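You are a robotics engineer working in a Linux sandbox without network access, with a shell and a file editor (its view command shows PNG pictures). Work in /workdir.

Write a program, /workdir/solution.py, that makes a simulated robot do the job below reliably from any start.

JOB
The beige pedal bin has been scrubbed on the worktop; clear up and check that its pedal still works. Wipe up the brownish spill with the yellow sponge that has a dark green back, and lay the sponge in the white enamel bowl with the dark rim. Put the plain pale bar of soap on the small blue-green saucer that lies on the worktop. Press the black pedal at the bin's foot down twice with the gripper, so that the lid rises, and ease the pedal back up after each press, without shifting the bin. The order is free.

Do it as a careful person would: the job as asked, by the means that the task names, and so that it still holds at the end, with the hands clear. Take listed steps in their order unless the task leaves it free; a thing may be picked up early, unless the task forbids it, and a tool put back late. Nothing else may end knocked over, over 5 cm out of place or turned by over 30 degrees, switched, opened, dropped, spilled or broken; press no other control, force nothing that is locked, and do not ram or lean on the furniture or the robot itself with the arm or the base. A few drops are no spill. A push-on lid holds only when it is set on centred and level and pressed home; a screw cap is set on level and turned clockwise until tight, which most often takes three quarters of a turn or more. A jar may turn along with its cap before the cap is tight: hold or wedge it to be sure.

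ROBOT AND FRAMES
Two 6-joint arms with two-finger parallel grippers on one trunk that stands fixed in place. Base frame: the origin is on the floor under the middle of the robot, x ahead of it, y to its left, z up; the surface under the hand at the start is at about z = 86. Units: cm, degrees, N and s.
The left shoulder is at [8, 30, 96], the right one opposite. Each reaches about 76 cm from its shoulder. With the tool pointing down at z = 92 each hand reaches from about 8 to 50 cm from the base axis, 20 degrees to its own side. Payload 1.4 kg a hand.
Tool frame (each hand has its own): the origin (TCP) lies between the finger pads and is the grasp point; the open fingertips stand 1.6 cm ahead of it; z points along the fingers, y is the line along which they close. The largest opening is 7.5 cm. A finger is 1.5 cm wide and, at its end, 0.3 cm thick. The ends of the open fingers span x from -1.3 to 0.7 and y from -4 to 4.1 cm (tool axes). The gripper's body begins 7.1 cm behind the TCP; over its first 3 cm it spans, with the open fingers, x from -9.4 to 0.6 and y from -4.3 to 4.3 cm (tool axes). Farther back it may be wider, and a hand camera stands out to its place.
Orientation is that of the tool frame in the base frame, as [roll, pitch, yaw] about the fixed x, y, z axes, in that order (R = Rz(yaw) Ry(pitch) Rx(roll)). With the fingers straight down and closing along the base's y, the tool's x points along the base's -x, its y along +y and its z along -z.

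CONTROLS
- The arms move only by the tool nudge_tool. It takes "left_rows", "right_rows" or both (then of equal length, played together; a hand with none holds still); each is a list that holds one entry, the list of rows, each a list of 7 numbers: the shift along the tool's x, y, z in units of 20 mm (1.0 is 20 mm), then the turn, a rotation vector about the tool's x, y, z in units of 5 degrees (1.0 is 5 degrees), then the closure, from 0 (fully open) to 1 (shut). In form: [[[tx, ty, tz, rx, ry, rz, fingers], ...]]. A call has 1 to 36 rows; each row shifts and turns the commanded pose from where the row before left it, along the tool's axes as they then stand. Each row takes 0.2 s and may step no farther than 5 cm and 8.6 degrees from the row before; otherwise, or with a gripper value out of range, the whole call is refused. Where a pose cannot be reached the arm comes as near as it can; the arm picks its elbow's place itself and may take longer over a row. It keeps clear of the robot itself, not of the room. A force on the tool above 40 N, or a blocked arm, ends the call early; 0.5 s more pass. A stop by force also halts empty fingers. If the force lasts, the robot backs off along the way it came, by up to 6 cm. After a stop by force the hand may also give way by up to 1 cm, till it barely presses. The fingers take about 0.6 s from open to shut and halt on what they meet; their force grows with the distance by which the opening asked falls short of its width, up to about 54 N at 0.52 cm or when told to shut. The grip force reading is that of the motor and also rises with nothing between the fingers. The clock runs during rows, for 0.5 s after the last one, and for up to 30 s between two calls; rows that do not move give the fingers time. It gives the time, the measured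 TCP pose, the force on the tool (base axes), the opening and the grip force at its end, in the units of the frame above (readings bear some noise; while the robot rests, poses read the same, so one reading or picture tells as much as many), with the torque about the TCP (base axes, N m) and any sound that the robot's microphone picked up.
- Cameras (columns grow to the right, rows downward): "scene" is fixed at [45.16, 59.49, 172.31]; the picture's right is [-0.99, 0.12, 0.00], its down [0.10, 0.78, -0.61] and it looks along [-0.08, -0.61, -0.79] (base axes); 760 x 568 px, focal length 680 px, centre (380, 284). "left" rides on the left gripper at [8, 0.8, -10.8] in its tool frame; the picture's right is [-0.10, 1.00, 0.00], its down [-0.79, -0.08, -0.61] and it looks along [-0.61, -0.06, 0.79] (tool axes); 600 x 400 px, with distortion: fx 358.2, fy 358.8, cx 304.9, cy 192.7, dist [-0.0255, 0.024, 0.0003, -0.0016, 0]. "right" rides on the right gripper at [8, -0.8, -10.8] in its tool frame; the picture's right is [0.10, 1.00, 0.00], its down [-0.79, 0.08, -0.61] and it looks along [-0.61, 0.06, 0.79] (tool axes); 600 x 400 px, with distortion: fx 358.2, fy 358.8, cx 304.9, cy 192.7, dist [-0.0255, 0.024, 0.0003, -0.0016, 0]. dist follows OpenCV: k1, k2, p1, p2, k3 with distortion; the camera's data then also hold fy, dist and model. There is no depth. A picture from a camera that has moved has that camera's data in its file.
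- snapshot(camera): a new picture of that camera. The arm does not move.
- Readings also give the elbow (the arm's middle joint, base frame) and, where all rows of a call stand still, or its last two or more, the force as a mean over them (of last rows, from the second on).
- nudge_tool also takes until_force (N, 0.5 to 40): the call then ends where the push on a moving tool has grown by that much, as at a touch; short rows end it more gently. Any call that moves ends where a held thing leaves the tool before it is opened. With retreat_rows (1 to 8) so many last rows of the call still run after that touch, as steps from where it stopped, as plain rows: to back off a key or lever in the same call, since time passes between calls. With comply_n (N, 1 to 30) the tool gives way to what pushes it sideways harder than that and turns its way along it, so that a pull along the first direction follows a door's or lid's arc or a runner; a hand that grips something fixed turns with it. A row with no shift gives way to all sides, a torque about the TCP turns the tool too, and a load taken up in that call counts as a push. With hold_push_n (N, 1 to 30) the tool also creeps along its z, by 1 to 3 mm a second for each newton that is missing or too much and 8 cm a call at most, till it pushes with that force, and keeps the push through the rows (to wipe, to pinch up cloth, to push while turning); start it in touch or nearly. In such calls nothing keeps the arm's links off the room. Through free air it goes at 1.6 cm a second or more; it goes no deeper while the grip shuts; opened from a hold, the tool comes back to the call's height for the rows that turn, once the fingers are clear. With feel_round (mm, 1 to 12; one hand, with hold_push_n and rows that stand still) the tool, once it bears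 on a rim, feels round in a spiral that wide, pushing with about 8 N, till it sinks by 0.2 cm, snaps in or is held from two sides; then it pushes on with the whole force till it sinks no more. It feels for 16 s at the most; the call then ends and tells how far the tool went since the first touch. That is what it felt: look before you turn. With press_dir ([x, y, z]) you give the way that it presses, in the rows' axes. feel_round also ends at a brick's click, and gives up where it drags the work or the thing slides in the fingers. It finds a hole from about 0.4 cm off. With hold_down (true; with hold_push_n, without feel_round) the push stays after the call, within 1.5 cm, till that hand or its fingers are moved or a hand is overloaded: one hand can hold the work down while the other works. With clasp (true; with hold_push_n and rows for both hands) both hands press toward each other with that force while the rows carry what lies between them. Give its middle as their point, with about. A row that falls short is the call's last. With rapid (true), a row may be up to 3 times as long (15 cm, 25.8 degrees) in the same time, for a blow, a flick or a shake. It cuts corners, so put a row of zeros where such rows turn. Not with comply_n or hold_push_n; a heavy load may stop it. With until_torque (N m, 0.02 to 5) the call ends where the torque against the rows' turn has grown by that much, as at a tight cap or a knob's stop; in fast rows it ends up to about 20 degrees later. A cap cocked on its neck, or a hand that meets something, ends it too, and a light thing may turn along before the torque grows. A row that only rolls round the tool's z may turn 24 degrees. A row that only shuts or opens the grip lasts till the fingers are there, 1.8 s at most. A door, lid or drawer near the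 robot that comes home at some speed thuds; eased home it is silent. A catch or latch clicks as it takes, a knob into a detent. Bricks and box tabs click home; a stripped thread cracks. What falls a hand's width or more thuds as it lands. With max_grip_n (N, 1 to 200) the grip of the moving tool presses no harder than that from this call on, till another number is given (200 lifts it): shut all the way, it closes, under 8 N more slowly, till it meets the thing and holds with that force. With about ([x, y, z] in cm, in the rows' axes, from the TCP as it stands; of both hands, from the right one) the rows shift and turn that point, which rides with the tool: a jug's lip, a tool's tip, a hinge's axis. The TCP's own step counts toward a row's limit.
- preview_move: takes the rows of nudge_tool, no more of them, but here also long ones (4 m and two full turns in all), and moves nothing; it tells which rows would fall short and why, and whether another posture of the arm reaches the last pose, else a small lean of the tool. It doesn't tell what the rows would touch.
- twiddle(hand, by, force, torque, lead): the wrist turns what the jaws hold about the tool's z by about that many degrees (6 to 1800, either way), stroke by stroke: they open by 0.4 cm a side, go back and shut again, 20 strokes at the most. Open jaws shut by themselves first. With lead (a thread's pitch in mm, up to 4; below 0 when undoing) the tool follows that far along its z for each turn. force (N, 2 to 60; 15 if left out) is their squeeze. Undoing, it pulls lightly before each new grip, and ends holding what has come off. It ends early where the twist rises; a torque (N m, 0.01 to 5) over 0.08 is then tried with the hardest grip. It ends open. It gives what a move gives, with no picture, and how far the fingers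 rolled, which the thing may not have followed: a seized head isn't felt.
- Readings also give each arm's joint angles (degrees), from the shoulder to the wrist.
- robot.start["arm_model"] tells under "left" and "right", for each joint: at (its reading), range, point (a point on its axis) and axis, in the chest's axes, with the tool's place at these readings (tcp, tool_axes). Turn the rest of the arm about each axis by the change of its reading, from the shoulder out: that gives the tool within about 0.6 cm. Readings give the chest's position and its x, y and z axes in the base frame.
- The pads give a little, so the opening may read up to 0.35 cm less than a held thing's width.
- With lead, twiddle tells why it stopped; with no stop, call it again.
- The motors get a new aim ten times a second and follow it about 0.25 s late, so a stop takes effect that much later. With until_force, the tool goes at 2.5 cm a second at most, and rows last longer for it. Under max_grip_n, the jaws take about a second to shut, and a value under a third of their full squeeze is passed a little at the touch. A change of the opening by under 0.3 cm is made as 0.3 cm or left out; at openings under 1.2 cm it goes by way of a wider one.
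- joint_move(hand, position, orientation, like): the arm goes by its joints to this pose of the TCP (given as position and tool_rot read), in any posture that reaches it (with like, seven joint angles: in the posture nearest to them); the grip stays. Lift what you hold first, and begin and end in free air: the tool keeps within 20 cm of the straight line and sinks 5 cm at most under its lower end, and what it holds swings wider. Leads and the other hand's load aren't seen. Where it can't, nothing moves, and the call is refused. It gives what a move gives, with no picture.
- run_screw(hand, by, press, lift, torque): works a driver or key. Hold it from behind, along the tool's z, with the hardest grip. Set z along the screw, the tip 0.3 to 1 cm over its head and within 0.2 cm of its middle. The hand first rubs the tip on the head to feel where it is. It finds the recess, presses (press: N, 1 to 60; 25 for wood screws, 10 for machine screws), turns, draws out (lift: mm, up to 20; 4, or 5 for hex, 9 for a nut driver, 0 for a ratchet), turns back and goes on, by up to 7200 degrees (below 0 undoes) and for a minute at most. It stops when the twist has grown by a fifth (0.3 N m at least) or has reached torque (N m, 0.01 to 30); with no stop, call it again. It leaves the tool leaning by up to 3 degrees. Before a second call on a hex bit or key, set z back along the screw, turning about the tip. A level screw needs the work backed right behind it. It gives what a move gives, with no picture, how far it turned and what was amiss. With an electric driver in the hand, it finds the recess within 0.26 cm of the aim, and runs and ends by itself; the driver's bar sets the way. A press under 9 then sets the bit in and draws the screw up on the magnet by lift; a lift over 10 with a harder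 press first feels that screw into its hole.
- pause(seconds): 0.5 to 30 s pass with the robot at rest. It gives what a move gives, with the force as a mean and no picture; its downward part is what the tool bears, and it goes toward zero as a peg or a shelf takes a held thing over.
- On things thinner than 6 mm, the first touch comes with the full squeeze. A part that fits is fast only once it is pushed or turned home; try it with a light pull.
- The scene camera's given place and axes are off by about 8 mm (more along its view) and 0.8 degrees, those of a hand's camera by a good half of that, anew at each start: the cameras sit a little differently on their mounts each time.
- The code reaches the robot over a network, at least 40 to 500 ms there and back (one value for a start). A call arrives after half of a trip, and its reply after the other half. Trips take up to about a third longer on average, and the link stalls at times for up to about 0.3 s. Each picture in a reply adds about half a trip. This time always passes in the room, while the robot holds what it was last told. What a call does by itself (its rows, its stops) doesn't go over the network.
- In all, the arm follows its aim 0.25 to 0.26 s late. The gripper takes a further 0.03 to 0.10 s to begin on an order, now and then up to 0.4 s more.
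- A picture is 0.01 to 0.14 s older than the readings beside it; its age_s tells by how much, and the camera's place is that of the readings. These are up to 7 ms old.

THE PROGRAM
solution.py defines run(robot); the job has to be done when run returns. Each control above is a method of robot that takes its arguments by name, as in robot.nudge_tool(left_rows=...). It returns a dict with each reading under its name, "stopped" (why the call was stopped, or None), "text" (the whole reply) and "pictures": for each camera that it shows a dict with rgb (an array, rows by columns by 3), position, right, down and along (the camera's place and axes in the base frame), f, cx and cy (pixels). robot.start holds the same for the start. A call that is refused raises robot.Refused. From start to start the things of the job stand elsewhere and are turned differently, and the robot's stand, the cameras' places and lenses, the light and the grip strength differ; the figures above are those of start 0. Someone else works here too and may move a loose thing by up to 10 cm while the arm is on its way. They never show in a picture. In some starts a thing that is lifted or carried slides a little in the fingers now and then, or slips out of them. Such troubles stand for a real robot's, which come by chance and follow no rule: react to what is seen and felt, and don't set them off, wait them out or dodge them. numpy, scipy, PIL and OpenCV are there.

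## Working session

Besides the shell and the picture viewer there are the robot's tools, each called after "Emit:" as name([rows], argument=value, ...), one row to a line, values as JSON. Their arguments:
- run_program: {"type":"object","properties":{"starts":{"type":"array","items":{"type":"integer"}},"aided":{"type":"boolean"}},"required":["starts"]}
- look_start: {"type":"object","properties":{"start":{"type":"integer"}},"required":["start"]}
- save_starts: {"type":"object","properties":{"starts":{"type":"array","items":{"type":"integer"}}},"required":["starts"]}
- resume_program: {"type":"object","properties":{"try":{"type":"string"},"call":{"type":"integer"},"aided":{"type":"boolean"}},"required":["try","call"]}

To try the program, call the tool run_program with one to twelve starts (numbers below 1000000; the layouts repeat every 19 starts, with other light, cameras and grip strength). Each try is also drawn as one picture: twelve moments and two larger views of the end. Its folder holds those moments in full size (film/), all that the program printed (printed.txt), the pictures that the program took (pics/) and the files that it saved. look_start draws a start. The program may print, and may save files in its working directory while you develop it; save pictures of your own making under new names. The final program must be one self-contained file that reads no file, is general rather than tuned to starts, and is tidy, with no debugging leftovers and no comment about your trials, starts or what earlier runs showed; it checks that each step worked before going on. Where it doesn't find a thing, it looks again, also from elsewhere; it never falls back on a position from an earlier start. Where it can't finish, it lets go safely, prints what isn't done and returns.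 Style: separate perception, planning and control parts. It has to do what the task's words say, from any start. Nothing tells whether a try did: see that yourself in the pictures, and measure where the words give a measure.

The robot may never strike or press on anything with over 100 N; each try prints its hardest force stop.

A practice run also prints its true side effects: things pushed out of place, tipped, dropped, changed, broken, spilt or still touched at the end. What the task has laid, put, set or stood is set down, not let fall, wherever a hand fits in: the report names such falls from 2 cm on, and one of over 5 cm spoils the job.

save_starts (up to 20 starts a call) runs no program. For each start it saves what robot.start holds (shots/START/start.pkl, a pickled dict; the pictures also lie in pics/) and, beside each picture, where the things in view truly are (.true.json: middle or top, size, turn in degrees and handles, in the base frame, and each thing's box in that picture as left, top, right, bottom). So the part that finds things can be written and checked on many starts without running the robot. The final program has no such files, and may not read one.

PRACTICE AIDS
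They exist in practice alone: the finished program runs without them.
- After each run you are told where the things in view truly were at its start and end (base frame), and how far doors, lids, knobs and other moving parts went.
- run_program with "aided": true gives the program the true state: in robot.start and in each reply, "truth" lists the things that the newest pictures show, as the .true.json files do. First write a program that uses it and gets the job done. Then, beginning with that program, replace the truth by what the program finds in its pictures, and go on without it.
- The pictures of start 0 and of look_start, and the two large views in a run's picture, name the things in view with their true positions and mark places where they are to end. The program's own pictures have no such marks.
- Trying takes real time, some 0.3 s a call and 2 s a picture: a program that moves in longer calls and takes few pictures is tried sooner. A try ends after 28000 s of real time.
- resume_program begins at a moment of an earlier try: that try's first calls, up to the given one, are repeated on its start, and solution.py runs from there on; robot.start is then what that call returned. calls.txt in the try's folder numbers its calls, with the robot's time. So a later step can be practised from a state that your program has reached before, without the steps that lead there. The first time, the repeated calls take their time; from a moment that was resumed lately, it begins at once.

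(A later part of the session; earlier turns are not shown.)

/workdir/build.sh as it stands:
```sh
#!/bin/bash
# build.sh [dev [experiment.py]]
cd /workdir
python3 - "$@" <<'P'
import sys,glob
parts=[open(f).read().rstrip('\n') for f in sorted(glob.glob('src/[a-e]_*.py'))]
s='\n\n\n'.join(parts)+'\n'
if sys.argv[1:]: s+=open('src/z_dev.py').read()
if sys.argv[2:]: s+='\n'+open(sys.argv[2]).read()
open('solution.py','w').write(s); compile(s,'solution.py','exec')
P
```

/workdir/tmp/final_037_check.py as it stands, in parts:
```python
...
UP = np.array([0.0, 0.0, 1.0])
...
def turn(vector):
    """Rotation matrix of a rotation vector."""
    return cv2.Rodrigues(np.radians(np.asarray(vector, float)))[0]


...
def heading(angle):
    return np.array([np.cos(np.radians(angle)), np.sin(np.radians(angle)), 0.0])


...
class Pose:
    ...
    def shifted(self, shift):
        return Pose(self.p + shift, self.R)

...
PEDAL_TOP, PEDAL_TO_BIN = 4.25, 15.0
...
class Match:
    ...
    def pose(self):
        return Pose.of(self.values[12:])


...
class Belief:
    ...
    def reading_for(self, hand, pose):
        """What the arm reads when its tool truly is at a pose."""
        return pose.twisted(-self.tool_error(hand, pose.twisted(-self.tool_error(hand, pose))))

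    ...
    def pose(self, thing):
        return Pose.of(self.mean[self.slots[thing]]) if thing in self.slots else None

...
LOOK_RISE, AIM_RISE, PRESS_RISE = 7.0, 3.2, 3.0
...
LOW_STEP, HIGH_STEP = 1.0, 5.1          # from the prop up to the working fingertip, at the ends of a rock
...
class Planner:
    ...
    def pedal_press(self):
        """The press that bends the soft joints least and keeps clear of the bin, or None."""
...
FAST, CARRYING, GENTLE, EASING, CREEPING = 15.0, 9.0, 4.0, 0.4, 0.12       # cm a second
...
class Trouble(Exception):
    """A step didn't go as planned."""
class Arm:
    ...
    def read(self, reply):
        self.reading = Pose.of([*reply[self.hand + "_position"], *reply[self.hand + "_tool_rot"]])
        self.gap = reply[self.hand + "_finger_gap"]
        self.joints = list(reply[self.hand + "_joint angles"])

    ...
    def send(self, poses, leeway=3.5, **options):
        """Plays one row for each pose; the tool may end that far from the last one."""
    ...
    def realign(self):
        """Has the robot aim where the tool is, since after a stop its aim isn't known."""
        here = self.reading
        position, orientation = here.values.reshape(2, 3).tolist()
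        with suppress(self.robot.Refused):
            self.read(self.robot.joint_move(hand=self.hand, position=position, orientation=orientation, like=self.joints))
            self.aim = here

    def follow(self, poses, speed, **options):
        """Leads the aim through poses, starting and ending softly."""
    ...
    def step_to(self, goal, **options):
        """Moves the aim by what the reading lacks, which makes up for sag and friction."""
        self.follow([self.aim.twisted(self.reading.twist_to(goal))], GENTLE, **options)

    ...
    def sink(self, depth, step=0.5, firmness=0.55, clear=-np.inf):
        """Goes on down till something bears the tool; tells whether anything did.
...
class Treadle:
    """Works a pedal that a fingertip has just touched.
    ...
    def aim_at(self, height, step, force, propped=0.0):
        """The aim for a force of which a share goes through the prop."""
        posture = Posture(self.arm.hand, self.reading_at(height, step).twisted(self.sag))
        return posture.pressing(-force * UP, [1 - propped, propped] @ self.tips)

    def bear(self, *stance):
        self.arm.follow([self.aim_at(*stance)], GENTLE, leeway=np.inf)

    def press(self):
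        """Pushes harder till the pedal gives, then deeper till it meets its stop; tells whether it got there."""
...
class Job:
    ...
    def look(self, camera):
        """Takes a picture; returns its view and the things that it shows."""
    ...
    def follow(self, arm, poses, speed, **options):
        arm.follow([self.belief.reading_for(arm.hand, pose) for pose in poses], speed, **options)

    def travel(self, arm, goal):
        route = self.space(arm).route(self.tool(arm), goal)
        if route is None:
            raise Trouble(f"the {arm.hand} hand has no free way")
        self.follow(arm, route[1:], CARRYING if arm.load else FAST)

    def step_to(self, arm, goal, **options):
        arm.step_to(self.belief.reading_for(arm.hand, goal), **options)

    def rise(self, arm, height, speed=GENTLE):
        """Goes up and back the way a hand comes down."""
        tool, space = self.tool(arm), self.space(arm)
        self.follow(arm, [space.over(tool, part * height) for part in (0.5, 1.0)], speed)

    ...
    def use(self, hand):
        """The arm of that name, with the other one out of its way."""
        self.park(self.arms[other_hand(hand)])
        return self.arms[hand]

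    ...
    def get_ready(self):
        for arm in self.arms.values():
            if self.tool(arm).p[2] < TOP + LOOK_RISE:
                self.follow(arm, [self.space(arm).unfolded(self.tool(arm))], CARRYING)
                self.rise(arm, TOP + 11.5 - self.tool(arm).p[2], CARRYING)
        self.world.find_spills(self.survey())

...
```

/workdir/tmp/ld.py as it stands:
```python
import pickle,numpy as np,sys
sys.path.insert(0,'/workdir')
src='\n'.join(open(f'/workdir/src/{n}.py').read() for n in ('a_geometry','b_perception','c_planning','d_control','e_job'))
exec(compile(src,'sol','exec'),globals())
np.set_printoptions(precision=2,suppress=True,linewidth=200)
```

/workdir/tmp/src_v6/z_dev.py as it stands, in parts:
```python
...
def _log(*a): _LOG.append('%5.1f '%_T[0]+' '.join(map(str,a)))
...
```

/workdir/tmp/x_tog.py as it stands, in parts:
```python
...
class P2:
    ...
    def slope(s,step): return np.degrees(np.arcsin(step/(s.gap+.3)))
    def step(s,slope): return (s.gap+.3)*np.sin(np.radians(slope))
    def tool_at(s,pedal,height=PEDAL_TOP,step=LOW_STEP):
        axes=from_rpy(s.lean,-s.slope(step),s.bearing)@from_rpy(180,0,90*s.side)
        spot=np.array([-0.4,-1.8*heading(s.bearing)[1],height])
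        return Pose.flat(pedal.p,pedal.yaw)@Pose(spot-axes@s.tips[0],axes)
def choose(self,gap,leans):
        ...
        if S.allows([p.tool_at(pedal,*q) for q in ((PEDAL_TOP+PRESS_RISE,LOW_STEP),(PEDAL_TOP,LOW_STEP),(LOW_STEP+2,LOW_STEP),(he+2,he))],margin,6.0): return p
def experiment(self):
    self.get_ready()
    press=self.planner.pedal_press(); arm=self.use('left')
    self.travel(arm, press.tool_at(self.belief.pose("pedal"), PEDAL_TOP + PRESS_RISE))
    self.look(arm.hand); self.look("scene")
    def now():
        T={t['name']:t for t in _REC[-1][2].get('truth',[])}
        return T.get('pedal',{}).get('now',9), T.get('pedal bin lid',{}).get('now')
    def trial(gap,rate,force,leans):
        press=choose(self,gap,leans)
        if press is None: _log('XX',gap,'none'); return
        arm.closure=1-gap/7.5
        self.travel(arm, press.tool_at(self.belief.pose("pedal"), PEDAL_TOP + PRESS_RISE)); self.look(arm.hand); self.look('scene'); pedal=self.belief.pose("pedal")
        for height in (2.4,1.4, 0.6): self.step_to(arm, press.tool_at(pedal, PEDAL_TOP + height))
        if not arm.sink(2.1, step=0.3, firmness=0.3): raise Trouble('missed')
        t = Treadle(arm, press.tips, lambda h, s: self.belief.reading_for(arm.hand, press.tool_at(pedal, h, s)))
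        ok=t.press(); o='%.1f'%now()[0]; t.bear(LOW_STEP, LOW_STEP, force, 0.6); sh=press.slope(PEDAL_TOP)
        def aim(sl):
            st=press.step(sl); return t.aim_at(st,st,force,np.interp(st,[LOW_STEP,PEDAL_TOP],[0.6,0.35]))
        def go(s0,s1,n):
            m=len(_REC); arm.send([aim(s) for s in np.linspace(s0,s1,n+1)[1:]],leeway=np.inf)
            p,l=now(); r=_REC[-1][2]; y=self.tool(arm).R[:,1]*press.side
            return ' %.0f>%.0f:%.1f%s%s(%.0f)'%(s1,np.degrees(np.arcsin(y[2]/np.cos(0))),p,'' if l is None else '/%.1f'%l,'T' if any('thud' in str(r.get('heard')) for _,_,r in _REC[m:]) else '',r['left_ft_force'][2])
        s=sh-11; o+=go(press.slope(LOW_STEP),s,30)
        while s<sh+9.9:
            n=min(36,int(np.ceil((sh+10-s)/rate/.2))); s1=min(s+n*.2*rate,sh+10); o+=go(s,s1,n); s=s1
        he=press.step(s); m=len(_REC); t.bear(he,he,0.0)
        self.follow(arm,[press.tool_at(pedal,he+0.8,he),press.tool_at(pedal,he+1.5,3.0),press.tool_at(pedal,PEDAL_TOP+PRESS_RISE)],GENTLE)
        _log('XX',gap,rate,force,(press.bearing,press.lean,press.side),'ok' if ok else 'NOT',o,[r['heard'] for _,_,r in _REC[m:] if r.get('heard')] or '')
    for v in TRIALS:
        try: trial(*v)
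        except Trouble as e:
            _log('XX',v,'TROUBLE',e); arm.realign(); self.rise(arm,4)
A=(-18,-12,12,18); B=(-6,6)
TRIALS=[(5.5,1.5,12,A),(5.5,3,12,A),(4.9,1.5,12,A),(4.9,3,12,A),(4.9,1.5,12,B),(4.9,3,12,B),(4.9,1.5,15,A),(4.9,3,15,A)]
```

Emit:
run_program(starts=[0,2], aided=true)

```text
start 0: the program ran to its end; ended at 319 s after 183 calls; force stops 2, the hardest at 42 N; side effects: sponge was laid on the spill, not wiped over it; picture: runs/042_start0/film.png
truly, at the start (base frame, cm): sponge middle [39.4, -17.9, 87.6]; corn basin middle [68.3, -24.9, 88.8], turned -4.0 degrees; olive soap bar middle [34.8, 9.3, 87.7], turned 176.0 degrees; saucer middle [57.6, 2.6, 86.6], turned 4.0 degrees; pedal middle [50.0, 30.0, 89.9], turned to -0.0 degrees (shut 0.0, open 6.0); garlic middle [50.0, -40.0, 88.1], turned -90.0 degrees; utensil drawer middle [50.4, 38.7, 70.8], slid to 0.0 (shut 0.0, open 35.1); towel drawer middle [50.5, -9.4, 70.9], slid to 0.0 (shut 0.0, open 35.1); pedal bin middle [65.0, 30.0, 103.2], turned -90.0 degrees
truly, at the end (base frame, cm): sponge middle [39.4, -17.9, 87.6]; corn basin middle [68.3, -24.9, 88.8], turned -4.0 degrees; olive soap bar middle [34.8, 9.3, 87.7], turned 176.0 degrees; saucer middle [57.6, 2.6, 86.6], turned 4.0 degrees; pedal middle [50.0, 30.0, 89.9], turned to -0.0 degrees (shut 0.0, open 6.0); pedal bin middle [65.0, 30.0, 103.2], turned -90.0 degrees; pedal bin lid middle [64.9, 30.0, 122.3], turned to -0.0 degrees (shut 0.0, open 94.0); garlic middle [50.0, -40.0, 88.1], turned -90.0 degrees
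truly, parts that move: pedal turns from 0 (shut) to 6 (open) degrees: -0 at the start, -0 to 6.5 on the way, -0 at the end; utensil drawer slides from 0 (shut) to 351 (open) mm: 0 at the start, 0 to 0 on the way, 0 at the end; towel drawer slides from 0 (shut) to 351 (open) mm: 0 at the start, 0 to 0 on the way, 0 at the end; pedal bin lid turns from 0 (shut) to 94 (open) degrees: -0 at the start, -0 to 36.5 on the way, -0 at the end; odds drawer slides from 0 (shut) to 351 (open) mm: 0 at the start, 0 to 0 on the way, 0 at the end
cpu 8 heard ['click', 'thud', 'click', 'thud', 'click', 'click', 'click', 'click', 'thud'] ['278.3 XX (4.9, 1.5, 15, (-18, -12, 12, 18)) TROUBLE the left arm was stopped: stopped in row 31 (lef', '315.2 XX (4.9, 3, 15, (-18, -12, 12, 18)) TROUBLE the left arm was stopped: stopped in row 33 (left ']

start 2: the program ran to its end; ended at 345 s after 183 calls; force stops 2, the hardest at 41 N; side effects: sponge was laid on the spill, not wiped over it; picture: runs/042_start2/film.png
truly, at the start (base frame, cm): sponge middle [45.8, -22.1, 87.6]; corn basin middle [79.0, -17.4, 88.8], turned 89.0 degrees; olive soap bar middle [50.4, 8.1, 87.7], turned -119.0 degrees; saucer middle [65.4, 3.5, 86.6], turned 79.0 degrees; pedal middle [55.0, 30.0, 89.9], turned to -0.0 degrees (shut 0.0, open 6.0); garlic middle [55.0, -40.0, 88.1], turned -90.0 degrees; towel drawer middle [55.5, -9.4, 70.9], slid to 0.0 (shut 0.0, open 35.1); odds drawer middle [55.5, -55.0, 70.8], slid to 0.0 (shut 0.0, open 35.1); utensil drawer middle [55.4, 38.7, 70.8], slid to 0.0 (shut 0.0, open 35.1)
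truly, at the end (base frame, cm): sponge middle [45.8, -22.1, 87.6]; corn basin middle [79.0, -17.4, 88.8], turned 89.0 degrees; olive soap bar middle [50.4, 8.1, 87.7], turned -119.0 degrees; saucer middle [65.4, 3.5, 86.6], turned 79.0 degrees; pedal middle [55.0, 30.0, 89.9], turned to -0.0 degrees (shut 0.0, open 6.0); pedal bin middle [70.0, 30.0, 103.2], turned -90.0 degrees; pedal bin lid middle [69.9, 30.0, 122.3], turned to -0.0 degrees (shut 0.0, open 94.0); garlic middle [55.0, -40.0, 88.1], turned -90.0 degrees
truly, parts that move: pedal turns from 0 (shut) to 6 (open) degrees: -0 at the start, -0 to 6.5 on the way, -0 at the end; towel drawer slides from 0 (shut) to 351 (open) mm: 0 at the start, 0 to 0 on the way, 0 at the end; odds drawer slides from 0 (shut) to 351 (open) mm: 0 at the start, 0 to 0 on the way, 0 at the end; utensil drawer slides from 0 (shut) to 351 (open) mm: 0 at the start, 0 to 0 on the way, 0 at the end; pedal bin lid turns from 0 (shut) to 94 (open) degrees: -0 at the start, -0 to 33.1 on the way, -0 at the end
cpu 8 heard ['click', 'thud', 'click', 'thud', 'click', 'thud', 'click', 'click', 'click', 'thud'] ['299.9 XX (4.9, 1.5, 15, (-18, -12, 12, 18)) TROUBLE the left arm was stopped: stopped in row 34 (lef', '341.1 XX (4.9, 3, 15, (-18, -12, 12, 18)) TROUBLE the left arm was stopped: stopped in row 35 (left ']
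```

```bash
cd /workdir; grep -h XX runs/042_*/log.txt | cut -c1-250
```

```text
 97.8 XX 5.5 1.5 12 (-15, 18, 1) ok 6.5 36>35:1.9/20.4(19) 47>46:0.0/0.2T(16) 57>55:-0.0/-0.0(25) 
148.3 XX 5.5 3 12 (15, -18, -1) ok 6.5 36>35:2.1/21.7(19) 57>55:-0.0/-0.0T(25) 
197.3 XX 4.9 1.5 12 (15, -18, -1) ok 6.5 44>42:1.7/17.7(20) 55>54:0.1/0.5(17) 65>65:-0.0/-0.0(26) 
237.3 XX 4.9 3 12 (15, -18, -1) ok 6.5 44>42:1.7/17.8(20) 65>64:-0.0/-0.0(27) 
237.3 XX 4.9 none
237.3 XX 4.9 none
278.3 XX (4.9, 1.5, 15, (-18, -12, 12, 18)) TROUBLE the left arm was stopped: stopped in row 31 (left hand): the force on the tool passed its limit at 41 N (the readings are from after the stop); the commanded pose is now the measured one
315.2 XX (4.9, 3, 15, (-18, -12, 12, 18)) TROUBLE the left arm was stopped: stopped in row 33 (left hand): the force on the tool passed its limit at 42 N (the readings are from after the stop); the commanded pose is now the measured one
107.0 XX 5.5 1.5 12 (-15, 18, 1) ok 6.5 36>34:2.2/22.6(15) 47>45:0.2/1.8(16) 57>54:-0.0/-0.0T(20) 
160.8 XX 5.5 3 12 (15, -18, -1) ok 6.5 36>34:2.1/22.0(17) 57>53:-0.0/-0.0T(22) 
211.7 XX 4.9 1.5 12 (15, -18, -1) ok 6.5 44>41:1.7/18.3(16) 55>52:0.2/2.2(15) 65>62:-0.0/-0.0T(25) 
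255.2 XX 4.9 3 12 (15, -18, -1) ok 6.5 44>42:1.7/17.4(17) 65>64:-0.0/-0.0(25) 
255.2 XX 4.9 none
255.2 XX 4.9 none
299.9 XX (4.9, 1.5, 15, (-18, -12, 12, 18)) TROUBLE the left arm was stopped: stopped in row 34 (left hand): the force on the tool passed its limit at 41 N (the readings are from after the stop); the commanded pose is now the measured one
341.1 XX (4.9, 3, 15, (-18, -12, 12, 18)) TROUBLE the left arm was stopped: stopped in row 35 (left hand): the force on the tool passed its limit at 41 N (the readings are from after the stop); the commanded pose is now the measured one
```

```bash
cd /workdir; python3 - <<'E'
s=open('tmp/x_tog.py').read()
s=s.replace("def tool_at(s,pedal,height=PEDAL_TOP,step=LOW_STEP):","def tool_at(s,pedal,height=PEDAL_TOP,step=LOW_STEP):\n        L=s.gap+.3; back=max(L*np.cos(np.radians(s.slope(PEDAL_TOP)+PIV[0]))-np.sqrt(L*L-step*step),0)")
s=s.replace("spot=np.array([-0.4,-1.8*heading(s.bearing)[1],height])","spot=np.array([-0.2,-1.8*heading(s.bearing)[1],height])-back*heading(s.bearing)")
s=s.replace("def trial(gap,rate,force,leans):\n        press=choose(self,gap,leans)","last=[None]\n    def trial(gap,rate,force,leans,piv):\n        PIV[0]=piv; press=choose(self,gap,leans)")
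s=s.replace("""self.travel(arm, press.tool_at(self.belief.pose("pedal"), PEDAL_TOP + PRESS_RISE)); self.look(arm.hand); self.look('scene'); pedal=self.belief.pose("pedal")
        for height in (2.4,1.4, 0.6)""","""
        if last[0]!=press: self.travel(arm, press.tool_at(self.belief.pose("pedal"), PEDAL_TOP + PRESS_RISE)); self.look(arm.hand); self.look('scene')
        last[0]=press; pedal=self.belief.pose("pedal")
        for height in (1.4, 0.6)""")
s=s.replace("(%.0f)'%","(%.0f,%.0f)'%").replace("r['left_ft_force'][2])","r['left_ft_force'][0],r['left_ft_force'][2])")
s=s.replace("s,30)","s,20)").replace("sh+9.9","sh+8.9").replace("sh+10","sh+9").replace("_log('XX',gap,rate,force,","_log('XX',gap,rate,force,piv,")
s=s.replace("arm.realign(); self.rise(arm,4)","arm.realign(); self.rise(arm,4); last[0]=None")
s=s[:s.index('TRIALS=[')]+"PIV=[0]\nTRIALS=[(g,r,11,A,p) for g in (4.9,4.6) for r in (2.8,4.5) for p in (-11,-2)]*2\n"
open('tmp/x_tog.py','w').write(s)
E
./build.sh dev tmp/x_tog.py
```

```text
(no output)
```

Emit:
run_program(starts=[19,4,6], aided=true)

```text
start 19: the program ran to its end; ended at 569 s after 342 calls; force stops 0; side effects: sponge was laid on the spill, not wiped over it; picture: runs/043_start19/film.png
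truly, at the start (base frame, cm): sponge middle [39.4, -17.9, 87.6]; corn basin middle [68.3, -24.9, 88.8], turned -4.0 degrees; olive soap bar middle [34.8, 9.3, 87.7], turned 176.0 degrees; saucer middle [57.6, 2.6, 86.6], turned 4.0 degrees; pedal middle [50.0, 30.0, 89.9], turned to -0.0 degrees (shut 0.0, open 6.0); garlic middle [50.0, -40.0, 88.1], turned -90.0 degrees; utensil drawer middle [50.4, 38.7, 70.8], slid to 0.0 (shut 0.0, open 35.1); towel drawer middle [50.5, -9.4, 70.9], slid to 0.0 (shut 0.0, open 35.1); pedal bin middle [65.0, 30.0, 103.2], turned -90.0 degrees
truly, at the end (base frame, cm): sponge middle [39.4, -17.9, 87.6]; corn basin middle [68.3, -24.9, 88.8], turned -4.0 degrees; olive soap bar middle [34.8, 9.3, 87.7], turned 176.0 degrees; saucer middle [57.6, 2.6, 86.6], turned 4.0 degrees; pedal middle [50.0, 29.9, 89.9], turned to -0.0 degrees (shut 0.0, open 6.0); pedal bin middle [65.0, 30.0, 103.2], turned -90.0 degrees; pedal bin lid middle [64.9, 30.0, 122.3], turned to -0.0 degrees (shut 0.0, open 94.0); garlic middle [50.0, -40.0, 88.1], turned -90.0 degrees
truly, parts that move: pedal turns from 0 (shut) to 6 (open) degrees: -0 at the start, -0 to 6.5 on the way, -0 at the end; utensil drawer slides from 0 (shut) to 351 (open) mm: 0 at the start, 0 to 0 on the way, 0 at the end; towel drawer slides from 0 (shut) to 351 (open) mm: 0 at the start, 0 to 0 on the way, 0 at the end; pedal bin lid turns from 0 (shut) to 94 (open) degrees: -0 at the start, -0 to 35.7 on the way, -0 at the end; odds drawer slides from 0 (shut) to 351 (open) mm: 0 at the start, 0 to 0 on the way, 0 at the end
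cpu 9 heard ['click', 'click', 'click', 'thud', 'click', 'thud', 'click', 'thud', 'click', 'thud', 'click', 'thud', 'click', 'thud', 'click', 'thud', 'click', 'click', 'thud', 'click', 'click', 'thud', 'click', 'thud', 'click', 'thud', 'click', 'thud'] []

start 4: the program ran to its end; ended at 599 s after 369 calls; force stops 0; side effects: sponge was laid on the spill, not wiped over it; picture: runs/043_start4/film.png
truly, at the start (base frame, cm): sponge middle [42.6, -28.9, 87.6]; corn basin middle [65.9, -11.1, 88.8], turned 83.0 degrees; olive soap bar middle [45.6, 6.2, 87.7], turned -156.0 degrees; saucer middle [67.0, 7.0, 86.6], turned -89.0 degrees; pedal middle [55.0, 30.0, 89.9], turned to -0.0 degrees (shut 0.0, open 6.0); utensil drawer middle [55.4, 38.7, 70.8], slid to 0.0 (shut 0.0, open 35.1); garlic middle [55.0, -40.0, 88.1], turned -90.0 degrees; odds drawer middle [55.5, -55.0, 70.8], slid to 0.0 (shut 0.0, open 35.1); pedal bin middle [70.0, 30.0, 103.2], turned -90.0 degrees
truly, at the end (base frame, cm): sponge middle [42.6, -28.9, 87.6]; corn basin middle [65.9, -11.1, 88.8], turned 83.0 degrees; olive soap bar middle [45.6, 6.2, 87.7], turned -156.0 degrees; saucer middle [67.0, 7.0, 86.6], turned -89.0 degrees; pedal middle [55.0, 30.0, 89.9], turned to -0.0 degrees (shut 0.0, open 6.0); pedal bin middle [70.0, 30.0, 103.2], turned -90.0 degrees; pedal bin lid middle [69.9, 30.0, 122.3], turned to -0.0 degrees (shut 0.0, open 94.0); garlic middle [55.0, -40.0, 88.1], turned -90.0 degrees; towel drawer middle [55.5, -9.4, 70.9], slid to 0.0 (shut 0.0, open 35.1)
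truly, parts that move: pedal turns from 0 (shut) to 6 (open) degrees: -0 at the start, -0 to 6.5 on the way, -0 at the end; utensil drawer slides from 0 (shut) to 351 (open) mm: 0 at the start, 0 to 0 on the way, 0 at the end; odds drawer slides from 0 (shut) to 351 (open) mm: 0 at the start, 0 to 0 on the way, 0 at the end; pedal bin lid turns from 0 (shut) to 94 (open) degrees: -0 at the start, -0 to 37.4 on the way, -0 at the end; towel drawer slides from 0 (shut) to 351 (open) mm: 0 at the start, 0 to 0 on the way, 0 at the end
cpu 9 heard ['click', 'thud', 'click', 'click', 'thud', 'click', 'click', 'thud', 'click', 'thud', 'click', 'thud', 'click', 'thud', 'click', 'thud', 'click', 'thud', 'click', 'thud', 'click', 'click', 'thud', 'click', 'thud', 'click', 'thud', 'click', 'thud'] ['422.5 XX (4.9, 4.5, 11, (-18, -12, 12, 18), -11) TROUBLE the left arm was stopped: stopped in row 23']

start 6: the program ran to its end; ended at 583 s after 367 calls; force stops 0; side effects: sponge was laid on the spill, not wiped over it; picture: runs/043_start6/film.png
truly, at the start (base frame, cm): sponge middle [39.3, -3.2, 87.6]; corn basin middle [64.9, -11.2, 88.8], turned -9.0 degrees; olive soap bar middle [46.0, 19.2, 87.7], turned 97.0 degrees; saucer middle [73.7, 18.5, 86.6], turned -150.0 degrees; pedal middle [50.0, 45.0, 89.9], turned to -0.0 degrees (shut 0.0, open 6.0); garlic middle [50.0, -25.0, 88.1], turned -90.0 degrees; pedal bin middle [65.0, 45.0, 103.2], turned -90.0 degrees; utensil drawer middle [50.4, 53.7, 70.8], slid to 0.0 (shut 0.0, open 35.1); towel drawer middle [50.5, 5.6, 70.9], slid to 0.0 (shut 0.0, open 35.1); amber glass coaster middle [78.0, -45.5, 87.2], turned -90.0 degrees; filter funnel middle [73.0, -55.5, 101.4], turned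 -90.0 degrees; pedal bin lid middle [64.9, 45.0, 122.3], turned to -0.0 degrees (shut 0.0, open 94.0); filter jug middle [73.0, -58.9, 98.3], turned -90.0 degrees
truly, at the end (base frame, cm): sponge middle [39.3, -3.2, 87.6]; corn basin middle [64.9, -11.2, 88.8], turned -9.0 degrees; olive soap bar middle [46.0, 19.2, 87.7], turned 97.0 degrees; saucer middle [73.7, 18.5, 86.6], turned -150.0 degrees; pedal middle [50.0, 44.9, 89.9], turned to -0.0 degrees (shut 0.0, open 6.0); pedal bin middle [65.0, 45.0, 103.2], turned -90.0 degrees; utensil drawer middle [50.4, 53.7, 70.8], slid to 0.0 (shut 0.0, open 35.1); pedal bin lid middle [64.9, 45.0, 122.3], turned to -0.0 degrees (shut 0.0, open 94.0); towel drawer middle [50.5, 5.6, 70.9], slid to 0.0 (shut 0.0, open 35.1)
truly, parts that move: pedal turns from 0 (shut) to 6 (open) degrees: -0 at the start, -0 to 6.5 on the way, -0 at the end; utensil drawer slides from 0 (shut) to 351 (open) mm: 0 at the start, 0 to 0 on the way, 0 at the end; towel drawer slides from 0 (shut) to 351 (open) mm: 0 at the start, 0 to 0 on the way, 0 at the end; pedal bin lid turns from 0 (shut) to 94 (open) degrees: -0 at the start, -0 to 34.6 on the way, -0 at the end
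cpu 9 heard ['click', 'thud', 'click', 'thud', 'click', 'thud', 'click', 'thud', 'click', 'click', 'click', 'thud', 'click', 'thud', 'click', 'thud', 'click', 'thud', 'click', 'thud', 'click', 'click', 'click', 'thud', 'click', 'thud', 'click', 'thud'] []
```

```bash
cd /workdir; grep -h XX runs/043_*/log.txt | cut -c10-140
```

```text
4.9 2.8 11 -11 (15, -18, -1) ok 6.5 44>43:1.7/18.0(-2,12) 64>63:-0.0/-0.0(1,12) 
4.9 2.8 11 -2 (15, -18, -1) ok 6.5 44>42:1.8/18.7(-3,13) 64>64:-0.0/-0.0(-2,17) 
4.9 4.5 11 -11 (15, -18, -1) ok 6.5 44>42:1.8/18.8(-3,14) 64>64:-0.0/-0.0T(-1,16) 
4.9 4.5 11 -2 (15, -18, -1) ok 6.5 44>43:1.7/17.8(-6,16) 64>65:-0.0/-0.0T(-4,19) 
4.6 2.8 11 -11 (15, -18, -1) ok 6.5 49>47:1.6/16.3(-5,14) 69>70:-0.0/-0.0T(-4,16) 
4.6 2.8 11 -2 (15, -18, -1) ok 6.5 49>47:1.6/16.5(-9,15) 69>70:-0.0/-0.0T(-8,20) 
4.6 4.5 11 -11 (15, -18, -1) ok 6.5 49>47:1.6/16.5(-6,16) 69>70:-0.0/-0.0T(-4,17) 
4.6 4.5 11 -2 (15, -18, -1) ok 6.5 49>47:1.5/16.0(-5,16) 69>70:-0.0/-0.0T(-7,19) 
4.9 2.8 11 -11 (15, -18, -1) ok 6.5 44>42:1.9/19.5(-5,16) 64>64:-0.0/-0.0T(1,14) 
4.9 2.8 11 -2 (15, -18, -1) ok 6.5 44>42:1.9/19.6(-4,16) 64>63:-0.0/-0.0(-4,18) 
4.9 4.5 11 -11 (15, -18, -1) ok 6.5 44>42:1.8/19.3(-6,19) 64>64:-0.0/-0.0T(1,16) 
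4.9 4.5 11 -2 (15, -18, -1) ok 6.5 44>42:1.8/18.9(-5,15) 64>64:-0.0/-0.0(-4,18) 
4.6 2.8 11 -11 (15, -18, -1) ok 6.5 49>47:1.6/16.9(-10,18) 69>70:-0.0/-0.0T(-3,18) 
4.6 2.8 11 -2 (15, -18, -1) ok 6.5 49>48:1.5/16.0(-8,18) 69>70:-0.0/-0.0T(-9,21) 
4.6 4.5 11 -11 (15, -18, -1) ok 6.5 49>47:1.6/16.8(-9,18) 69>70:-0.0/-0.0T(-4,19) 
4.6 4.5 11 -2 (15, -18, -1) ok 6.5 49>47:1.6/16.7(-6,17) 69>70:-0.0/-0.0T(-9,21) 
4.9 2.8 11 -11 (15, -18, -1) ok 6.5 44>42:1.6/16.5(0,10) 64>62:-0.0/-0.0T(2,12) 
4.9 2.8 11 -2 (15, -18, -1) ok 6.5 44>42:1.6/16.7(-4,14) 64>64:-0.0/-0.0(-4,18) 
4.9 4.5 11 -11 (15, -18, -1) ok 6.5 44>42:1.6/16.5(-4,15) 64>64:-0.0/-0.0T(1,14) 
4.9 4.5 11 -2 (15, -18, -1) ok 6.5 44>42:1.6/17.1(-4,16) 64>63:-0.0/-0.0(-3,16) 
4.6 2.8 11 -11 (15, -18, -1) ok 6.5 49>48:1.3/13.9(-6,16) 69>70:-0.0/-0.0T(-5,17) 
4.6 2.8 11 -2 (15, -18, -1) ok 6.5 49>47:1.4/14.4(-5,14) 69>70:-0.0/-0.0T(-7,20) 
4.6 4.5 11 -11 (15, -18, -1) ok 6.5 49>47:1.4/14.6(-6,16) 69>70:-0.0/-0.0T(-2,17) 
4.6 4.5 11 -2 (15, -18, -1) ok 6.5 49>46:1.5/15.7(-4,14) 69>68:-0.0/-0.0T(-6,17) 
4.9 2.8 11 -11 (15, -18, -1) ok 6.5 44>43:1.5/16.3(-4,15) 64>64:-0.0/-0.0T(3,14) 
4.9 2.8 11 -2 (15, -18, -1) ok 6.5 44>43:1.6/16.3(-5,14) 64>64:-0.0/-0.0T(-4,18) 
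(4.9, 4.5, 11, (-18, -12, 12, 18), -11) TROUBLE the left arm was stopped: stopped in row 23 (left hand): the arm was blocked (hand 
4.9 4.5 11 -2 (15, -18, -1) ok 6.5 44>42:1.6/17.1(-2,13) 64>63:-0.0/-0.0(-1,16) 
4.6 2.8 11 -11 (15, -18, -1) ok 6.5 49>48:1.3/14.0(-6,15) 69>71:-0.0/-0.0T(-3,17) 
4.6 2.8 11 -2 (15, -18, -1) ok 6.5 49>47:1.4/14.5(-5,15) 69>70:-0.0/-0.0T(-7,19) 
4.6 4.5 11 -11 (15, -18, -1) ok 6.5 49>47:1.4/14.4(-5,15) 69>71:-0.0/-0.0T(-4,19) 
4.6 4.5 11 -2 (15, -18, -1) ok 6.5 49>47:1.4/14.4(-6,15) 69>70:-0.0/-0.0T(-6,21) 
4.9 2.8 11 -11 (15, -18, -1) ok 6.5 44>43:1.7/17.7(-6,16) 64>65:-0.0/-0.0T(-4,17) 
4.9 2.8 11 -2 (15, -18, -1) ok 6.5 44>42:1.8/19.1(-5,16) 64>63:-0.0/-0.0T(-5,18) 
4.9 4.5 11 -11 (15, -18, -1) ok 6.5 44>42:1.8/19.3(-6,17) 64>64:-0.0/-0.0T(-2,16) 
4.9 4.5 11 -2 (15, -18, -1) ok 6.5 44>42:1.9/19.4(-6,17) 64>63:-0.0/-0.0T(-6,20) 
4.6 2.8 11 -11 (15, -18, -1) ok 6.5 49>48:1.5/15.8(-6,16) 69>70:-0.0/-0.0(-8,21) 
4.6 2.8 11 -2 (15, -18, -1) ok 6.5 49>47:1.6/16.5(-9,17) 69>70:-0.0/-0.0(-9,21) 
4.6 4.5 11 -11 (15, -18, -1) ok 6.5 49>47:1.6/16.4(-7,16) 69>69:-0.0/-0.0T(-8,21) 
4.6 4.5 11 -2 (15, -18, -1) ok 6.5 49>48:1.6/16.3(-9,16) 69>70:-0.0/-0.0T(-9,20) 
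4.9 2.8 11 -11 (15, -18, -1) ok 6.5 44>42:1.8/19.0(-7,18) 64>64:-0.0/-0.0T(-4,18) 
4.9 2.8 11 -2 (15, -18, -1) ok 6.5 44>42:1.9/19.5(-6,16) 64>64:-0.0/-0.0T(-7,20) 
4.9 4.5 11 -11 (15, -18, -1) ok 6.5 44>42:1.8/19.1(-5,17) 64>64:-0.0/-0.0T(-4,16) 
4.9 4.5 11 -2 (15, -18, -1) ok 6.5 44>43:1.8/18.7(-7,18) 64>64:-0.0/-0.0(-9,22) 
4.6 2.8 11 -11 (15, -18, -1) ok 6.5 49>48:1.6/16.5(-8,17) 69>70:-0.0/-0.0(-6,19) 
4.6 2.8 11 -2 (15, -18, -1) ok 6.5 49>48:1.6/16.4(-5,14) 69>70:-0.0/-0.0T(-8,20) 
4.6 4.5 11 -11 (15, -18, -1) ok 6.5 49>48:1.5/15.4(-7,17) 69>71:-0.0/-0.0T(-7,20) 
4.6 4.5 11 -2 (15, -18, -1) ok 6.5 49>49:1.4/15.0(-7,18) 69>71:-0.0/-0.0T(-8,20) 
```

```bash
cd /workdir; python3 - <<'E'
s=open('tmp/x_tog.py').read()
head=s[:s.index('def experiment')]
open('tmp/x_head.py','w').write(head+"PIV=[-2]\n")
open('tmp/x_fine.py','w').write(head+'''PIV=[-2]
def experiment(self):
    self.get_ready()
    press=self.planner.pedal_press(); arm=self.use('left')
    self.travel(arm, press.tool_at(self.belief.pose("pedal"), PEDAL_TOP + PRESS_RISE+2))
    self.look(arm.hand); self.look("scene")
    arm.send([arm.aim.shifted(-0.8*UP)]); _log('XX air z',len(_REC))
    for k in range(24): arm.send([arm.aim.shifted(-0.03*UP)])
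    arm.send([arm.aim@Pose(np.zeros(3),turn([0,0,3]))]); _log('XX air roll',len(_REC))
    for k in range(16): arm.send([arm.aim@Pose(np.zeros(3),turn([0,0,.1]))])
    def trial(gap,force,leans,s0,s1,ds):
        press=choose(self,gap,leans); arm.closure=1-gap/7.5
        self.travel(arm, press.tool_at(self.belief.pose("pedal"), PEDAL_TOP + PRESS_RISE)); self.look(arm.hand); self.look('scene'); pedal=self.belief.pose("pedal")
        for height in (1.4, 0.6): self.step_to(arm, press.tool_at(pedal, PEDAL_TOP + height))
        if not arm.sink(2.1, step=0.3, firmness=0.3): raise Trouble('missed')
        t = Treadle(arm, press.tips, lambda h, s: self.belief.reading_for(arm.hand, press.tool_at(pedal, h, s)))
        t.press(); t.bear(LOW_STEP, LOW_STEP, force, 0.6); sh=press.slope(PEDAL_TOP)
        def aim(sl):
            st=press.step(sl); return t.aim_at(st,st,force,np.interp(st,[LOW_STEP,PEDAL_TOP],[0.6,0.35]))
        arm.send([aim(s) for s in np.linspace(press.slope(LOW_STEP),sh+s0,25)[1:]],leeway=np.inf); _log('XX fine',press,len(_REC))
        for s in np.arange(sh+s0,sh+s1,ds)[1:]: arm.send([aim(s)],leeway=np.inf)
        _log('XX end',len(_REC)); he=press.step(s); t.bear(he,he,0.0)
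        self.follow(arm,[press.tool_at(pedal,he+0.8,he),press.tool_at(pedal,he+1.5,3.0),press.tool_at(pedal,PEDAL_TOP+PRESS_RISE)],GENTLE)
    trial(4.9,12,(-18,-12,12,18),-7,2,.25); trial(7.5,12,(-24,24),-3,4,.2)
''')
E
./build.sh dev tmp/x_fine.py
```

```text
(no output)
```

Emit:
run_program(starts=[0], aided=true)

```text
start 0: the program ran to its end; ended at 203 s after 181 calls; force stops 0; side effects: sponge was laid on the spill, not wiped over it; picture: runs/044_start0/film.png
truly, at the start (base frame, cm): sponge middle [39.4, -17.9, 87.6]; corn basin middle [68.3, -24.9, 88.8], turned -4.0 degrees; olive soap bar middle [34.8, 9.3, 87.7], turned 176.0 degrees; saucer middle [57.6, 2.6, 86.6], turned 4.0 degrees; pedal middle [50.0, 30.0, 89.9], turned to -0.0 degrees (shut 0.0, open 6.0); garlic middle [50.0, -40.0, 88.1], turned -90.0 degrees; utensil drawer middle [50.4, 38.7, 70.8], slid to 0.0 (shut 0.0, open 35.1); towel drawer middle [50.5, -9.4, 70.9], slid to 0.0 (shut 0.0, open 35.1); pedal bin middle [65.0, 30.0, 103.2], turned -90.0 degrees
truly, at the end (base frame, cm): sponge middle [39.4, -17.9, 87.6]; corn basin middle [68.3, -24.9, 88.8], turned -4.0 degrees; olive soap bar middle [34.8, 9.3, 87.7], turned 176.0 degrees; saucer middle [57.6, 2.6, 86.6], turned 4.0 degrees; pedal middle [50.0, 30.0, 89.9], turned to -0.0 degrees (shut 0.0, open 6.0); pedal bin middle [65.0, 30.0, 103.2], turned -90.0 degrees; pedal bin lid middle [64.9, 30.0, 122.3], turned to -0.0 degrees (shut 0.0, open 94.0); garlic middle [50.0, -40.0, 88.1], turned -90.0 degrees
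truly, parts that move: pedal turns from 0 (shut) to 6 (open) degrees: -0 at the start, -0 to 6.5 on the way, -0 at the end; utensil drawer slides from 0 (shut) to 351 (open) mm: 0 at the start, 0 to 0 on the way, 0 at the end; towel drawer slides from 0 (shut) to 351 (open) mm: 0 at the start, 0 to 0 on the way, 0 at the end; pedal bin lid turns from 0 (shut) to 94 (open) degrees: -0 at the start, -0 to 21.7 on the way, -0 at the end; odds drawer slides from 0 (shut) to 351 (open) mm: 0 at the start, 0 to 0 on the way, 0 at the end
cpu 6 heard ['click', 'click', 'thud'] []
```

```bash
cd /workdir; grep -h XX runs/044_*/log.txt | cut -c1-140; cat > tmp/t_fine.py <<'E'
exec(open('/workdir/tmp/ld.py').read())
import re
d=sys.argv[1]; rec=pickle.load(open(d+'/rec.pkl','rb')); M=[(l.split()[2:4],int(l.split()[-1])) for l in open(d+'/log.txt') if ' XX ' in l]
for (nm,i),j in zip(M,[m[1] for m in M[1:]]+[0]):
    if nm[0]=='air':
        n=24 if nm[1]=='z' else 16
        print(nm,'z',[round(r['left_position'][2],2) for _,_,r in rec[i-1:i+n]])
        for q in ((1,2,3) if nm[1]=='z' else (5,)): print('  j',q+1,' '.join('%.1f'%r['left_joint angles'][q+(q>1)] for _,_,r in rec[i-1:i+n]))
    if nm[0]=='fine':
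        print(nm); prev=None
        for _,_,r in rec[i-1:j]:
            T={t['name']:t for t in r['truth']}; J=np.delete(r['left_joint angles'],2); v=np.r_[J*10,np.array(r['left_position'])*100]
            if prev is not None: print('%4.1f'%T.get('pedal bin lid',{}).get('now',-9),' '.join('%2d'%x if x else ' .' for x in np.round(v-prev)),r['left_finger_gap'],r.get('heard') or '')
            prev=v
E
python3 tmp/t_fine.py runs/044_start0
```

```text
 49.2 XX air z 26
 70.6 XX air roll 51
107.4 XX fine P2(hand='left', bearing=-15, lean=18, side=1, gap=4.9) 87
137.5 XX end 122
168.5 XX fine P2(hand='left', bearing=0, lean=24, side=1, gap=7.5) 146
197.8 XX end 180
['air', 'z'] z [95.99, 95.98, 95.97, 95.89, 95.89, 95.88, 95.88, 95.79, 95.78, 95.76, 95.75, 95.75, 95.74, 95.69, 95.67, 95.66, 95.38, 95.38, 95.36, 95.35, 95.35, 95.34, 95.33, 95.33, 95.19]
  j 2 27.8 27.8 27.8 27.9 27.9 27.9 27.9 28.0 28.0 28.0 28.0 28.0 28.1 28.2 28.2 28.2 28.3 28.3 28.3 28.3 28.3 28.3 28.3 28.3 28.3
  j 3 81.7 81.7 81.7 81.7 81.7 81.7 81.7 81.8 81.8 81.8 81.8 81.8 81.8 81.8 81.9 81.9 82.4 82.4 82.4 82.4 82.4 82.4 82.4 82.4 82.8
  j 4 70.7 70.7 70.7 70.7 70.7 70.7 70.7 70.5 70.5 70.4 70.4 70.4 70.4 70.3 70.2 70.2 69.9 69.9 69.7 69.7 69.7 69.6 69.6 69.6 69.3
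['air', 'roll'] z [95.0, 95.0, 95.01, 95.01, 95.01, 95.01, 95.0, 95.0, 95.0, 94.88, 94.86, 94.83, 94.83, 94.83, 94.83, 94.84, 94.83]
  j 6 -74.4 -74.4 -74.6 -74.6 -74.6 -74.6 -74.8 -75.0 -75.0 -75.4 -75.4 -75.4 -75.4 -75.9 -75.9 -75.8 -75.8
['fine', "P2(hand='left',"]
12.4  .  .  3 -8 -1  .  2  1  . 4.96 
12.4  .  1  . -1  .  .  2  . -1 4.96 
12.4  .  .  .  .  .  .  .  1  . 4.96 
11.0  .  .  8 -16 -1  1  . -1 -1 4.96 
11.0 -1  1  .  .  .  .  .  .  . 4.96 
10.7  2  1  2 -6  2  1  4 -2  . 4.94 
10.7  .  .  .  .  .  .  .  .  . 4.94 
 9.9 -1  .  4 -9 -1  1  1  1  . 4.96 
 9.9  .  .  .  .  .  .  .  1  . 4.96 
 9.0  .  1  4 -10  .  1  . -1  . 4.96 
 9.0  .  .  .  .  .  .  .  .  . 4.96 
 7.9  .  2  6 -17  .  .  2 -1 -1 4.96 
 7.9  .  .  .  .  .  .  .  .  . 4.96 
 7.9  .  .  .  .  .  .  1  1 -1 4.96 
 7.8 -1  .  1 -2 -1  .  1  1  . 4.94 
 7.7  .  .  1 -2  .  .  .  .  . 4.96 
 6.5 -1  1  5 -14 -3  1  1 -1  . 4.96 
 6.5  .  1  .  .  . -1  .  . -1 4.96 
 5.8  .  1  5 -12  .  .  2  .  1 4.96 
 5.8  .  .  .  .  .  .  .  .  . 4.96 
 4.8  .  3  5 -15  .  .  3  . -1 4.96 
 4.8  .  .  .  .  .  .  .  .  . 4.96 
 4.2  .  .  3 -7  .  .  .  .  1 4.96 
 4.2  .  .  .  .  .  .  .  . -1 4.96 
 3.5  .  2  3 -11  .  .  2  2 -2 4.96 
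 3.5  .  1  .  .  .  .  . -1  . 4.96 
 2.8  .  1  4 -11  .  1  1  .  1 4.96 
 2.8  .  .  .  .  .  .  .  .  . 4.96 
 1.7  .  3  6 -17  .  1  1 -1  . 4.96 
 1.7  .  .  .  .  .  .  .  . -1 4.96 
 1.2  .  2  3 -7 -1  .  1  .  . 4.98 
 1.2  .  .  .  . -1  .  1  1  . 4.96 
 0.7 -1  .  2 -8 -2  .  .  .  . 4.98 
 0.7  .  .  .  .  .  .  .  .  . 4.98 
 0.0 -3  .  4 -8 -6  .  1  .  . 4.98 
['fine', "P2(hand='left',"]
12.7  .  .  . -1  . -1  .  .  . 7.5 
12.6  .  .  .  .  .  1  .  .  . 7.5 
12.6  .  .  .  .  .  .  .  .  . 7.5 
10.5  . -5  9 -13  . -3 -1  1  3 7.5 
10.4  .  .  1  .  .  .  .  .  . 7.5 
10.4  .  .  .  .  .  .  .  .  . 7.5 
10.4  .  .  .  .  .  .  .  .  . 7.5 
10.3  .  .  .  .  .  .  .  .  . 7.5 
 8.8  1 -3  5 -8  2  1  .  .  2 7.5 
 8.7  .  .  .  .  .  .  .  .  . 7.5 
 7.1  . -3  6 -10  . -2 -1  .  1 7.5 
 7.1  .  .  .  .  1  .  .  . -1 7.5 
 5.4  2  .  4 -8  6  2  . -2  3 7.5 
 4.4  . -3  4 -5  . -1  1  1  1 7.5 
 4.4  .  .  . -1  .  .  .  .  . 7.5 
 4.3  .  .  .  .  .  .  .  .  . 7.5 
 2.8  . -3  6 -9  1 -1  .  1  2 7.5 
 2.8  .  .  .  .  .  .  . -1  . 7.5 
 2.8  .  .  .  .  .  .  .  .  . 7.5 
 0.4  2 -3  8 -13  5  . -2  1  2 7.5 thud
 0.3  .  .  .  .  .  .  .  .  . 7.5 
 0.3  .  .  .  .  .  .  .  .  1 7.5 
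-0.0  . -1  3 -4  .  . -1  .  1 7.5 
-0.0  .  .  1 -1  .  .  .  1  . 7.5 
-0.0  .  .  .  .  .  .  .  .  . 7.5 
-0.0  1 -1  4 -7  3 -2 -3 -2 -1 7.48 
-0.0  . -1  1 -1  .  .  .  .  . 7.46 
-0.0  .  .  .  .  .  .  . -1  . 7.46 
-0.0  . -2  3 -4 -1 -3 -1  . -1 7.46 
-0.0  .  .  .  .  .  .  .  .  . 7.43 
-0.0  1 -5 10 -13  . -6 -1 -2  1 7.43 
-0.0  .  .  .  .  .  . -1  .  . 7.43 
-0.0  1  .  1 -2  2 -1  . -2  . 7.41 
-0.0  .  .  .  .  .  .  .  .  . 7.41 
```

```bash
cd /workdir; python3 - <<'E'
s=open('tmp/x_tog.py').read()
s=s.replace("s=sh-11; o+=go(press.slope(LOW_STEP),s,20)","s=sh-5.4; o+=go(press.slope(LOW_STEP),s,26,1)")
s=s.replace("def go(s0,s1,n):\n            m=len(_REC); arm.send([aim(s) for s in np.linspace(s0,s1,n+1)[1:]],leeway=np.inf)","def go(s0,s1,n,soft=0):\n            u=np.linspace(0,1,n+1)[1:]; u=1-(1-u)**2 if soft else u\n            m=len(_REC); arm.send([aim(s) for s in s0+(s1-s0)*u],leeway=np.inf)")
s=s.replace("sh+8.9","sh+5.3").replace("sh+9","sh+5.4").replace("o+=go(s,s1,n); s=s1","o+=go(s,s1,n); s=s1\n            if now()[0]<0.01 and (now()[1] or 0)<0.05: break")
s=s.replace("+10)\n        ends","+6)\n        ends")
s=s[:s.index('TRIALS=[')]+"TRIALS=[(4.9,.5,11,A,-5),(4.9,1.0,11,A,-5),(4.6,.5,11,A,-5),(4.6,.5,11,(-12,12),-5)]\n"
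open('tmp/x_tog.py','w').write(s)
E
./build.sh dev tmp/x_tog.py
```

```text
(no output)
```

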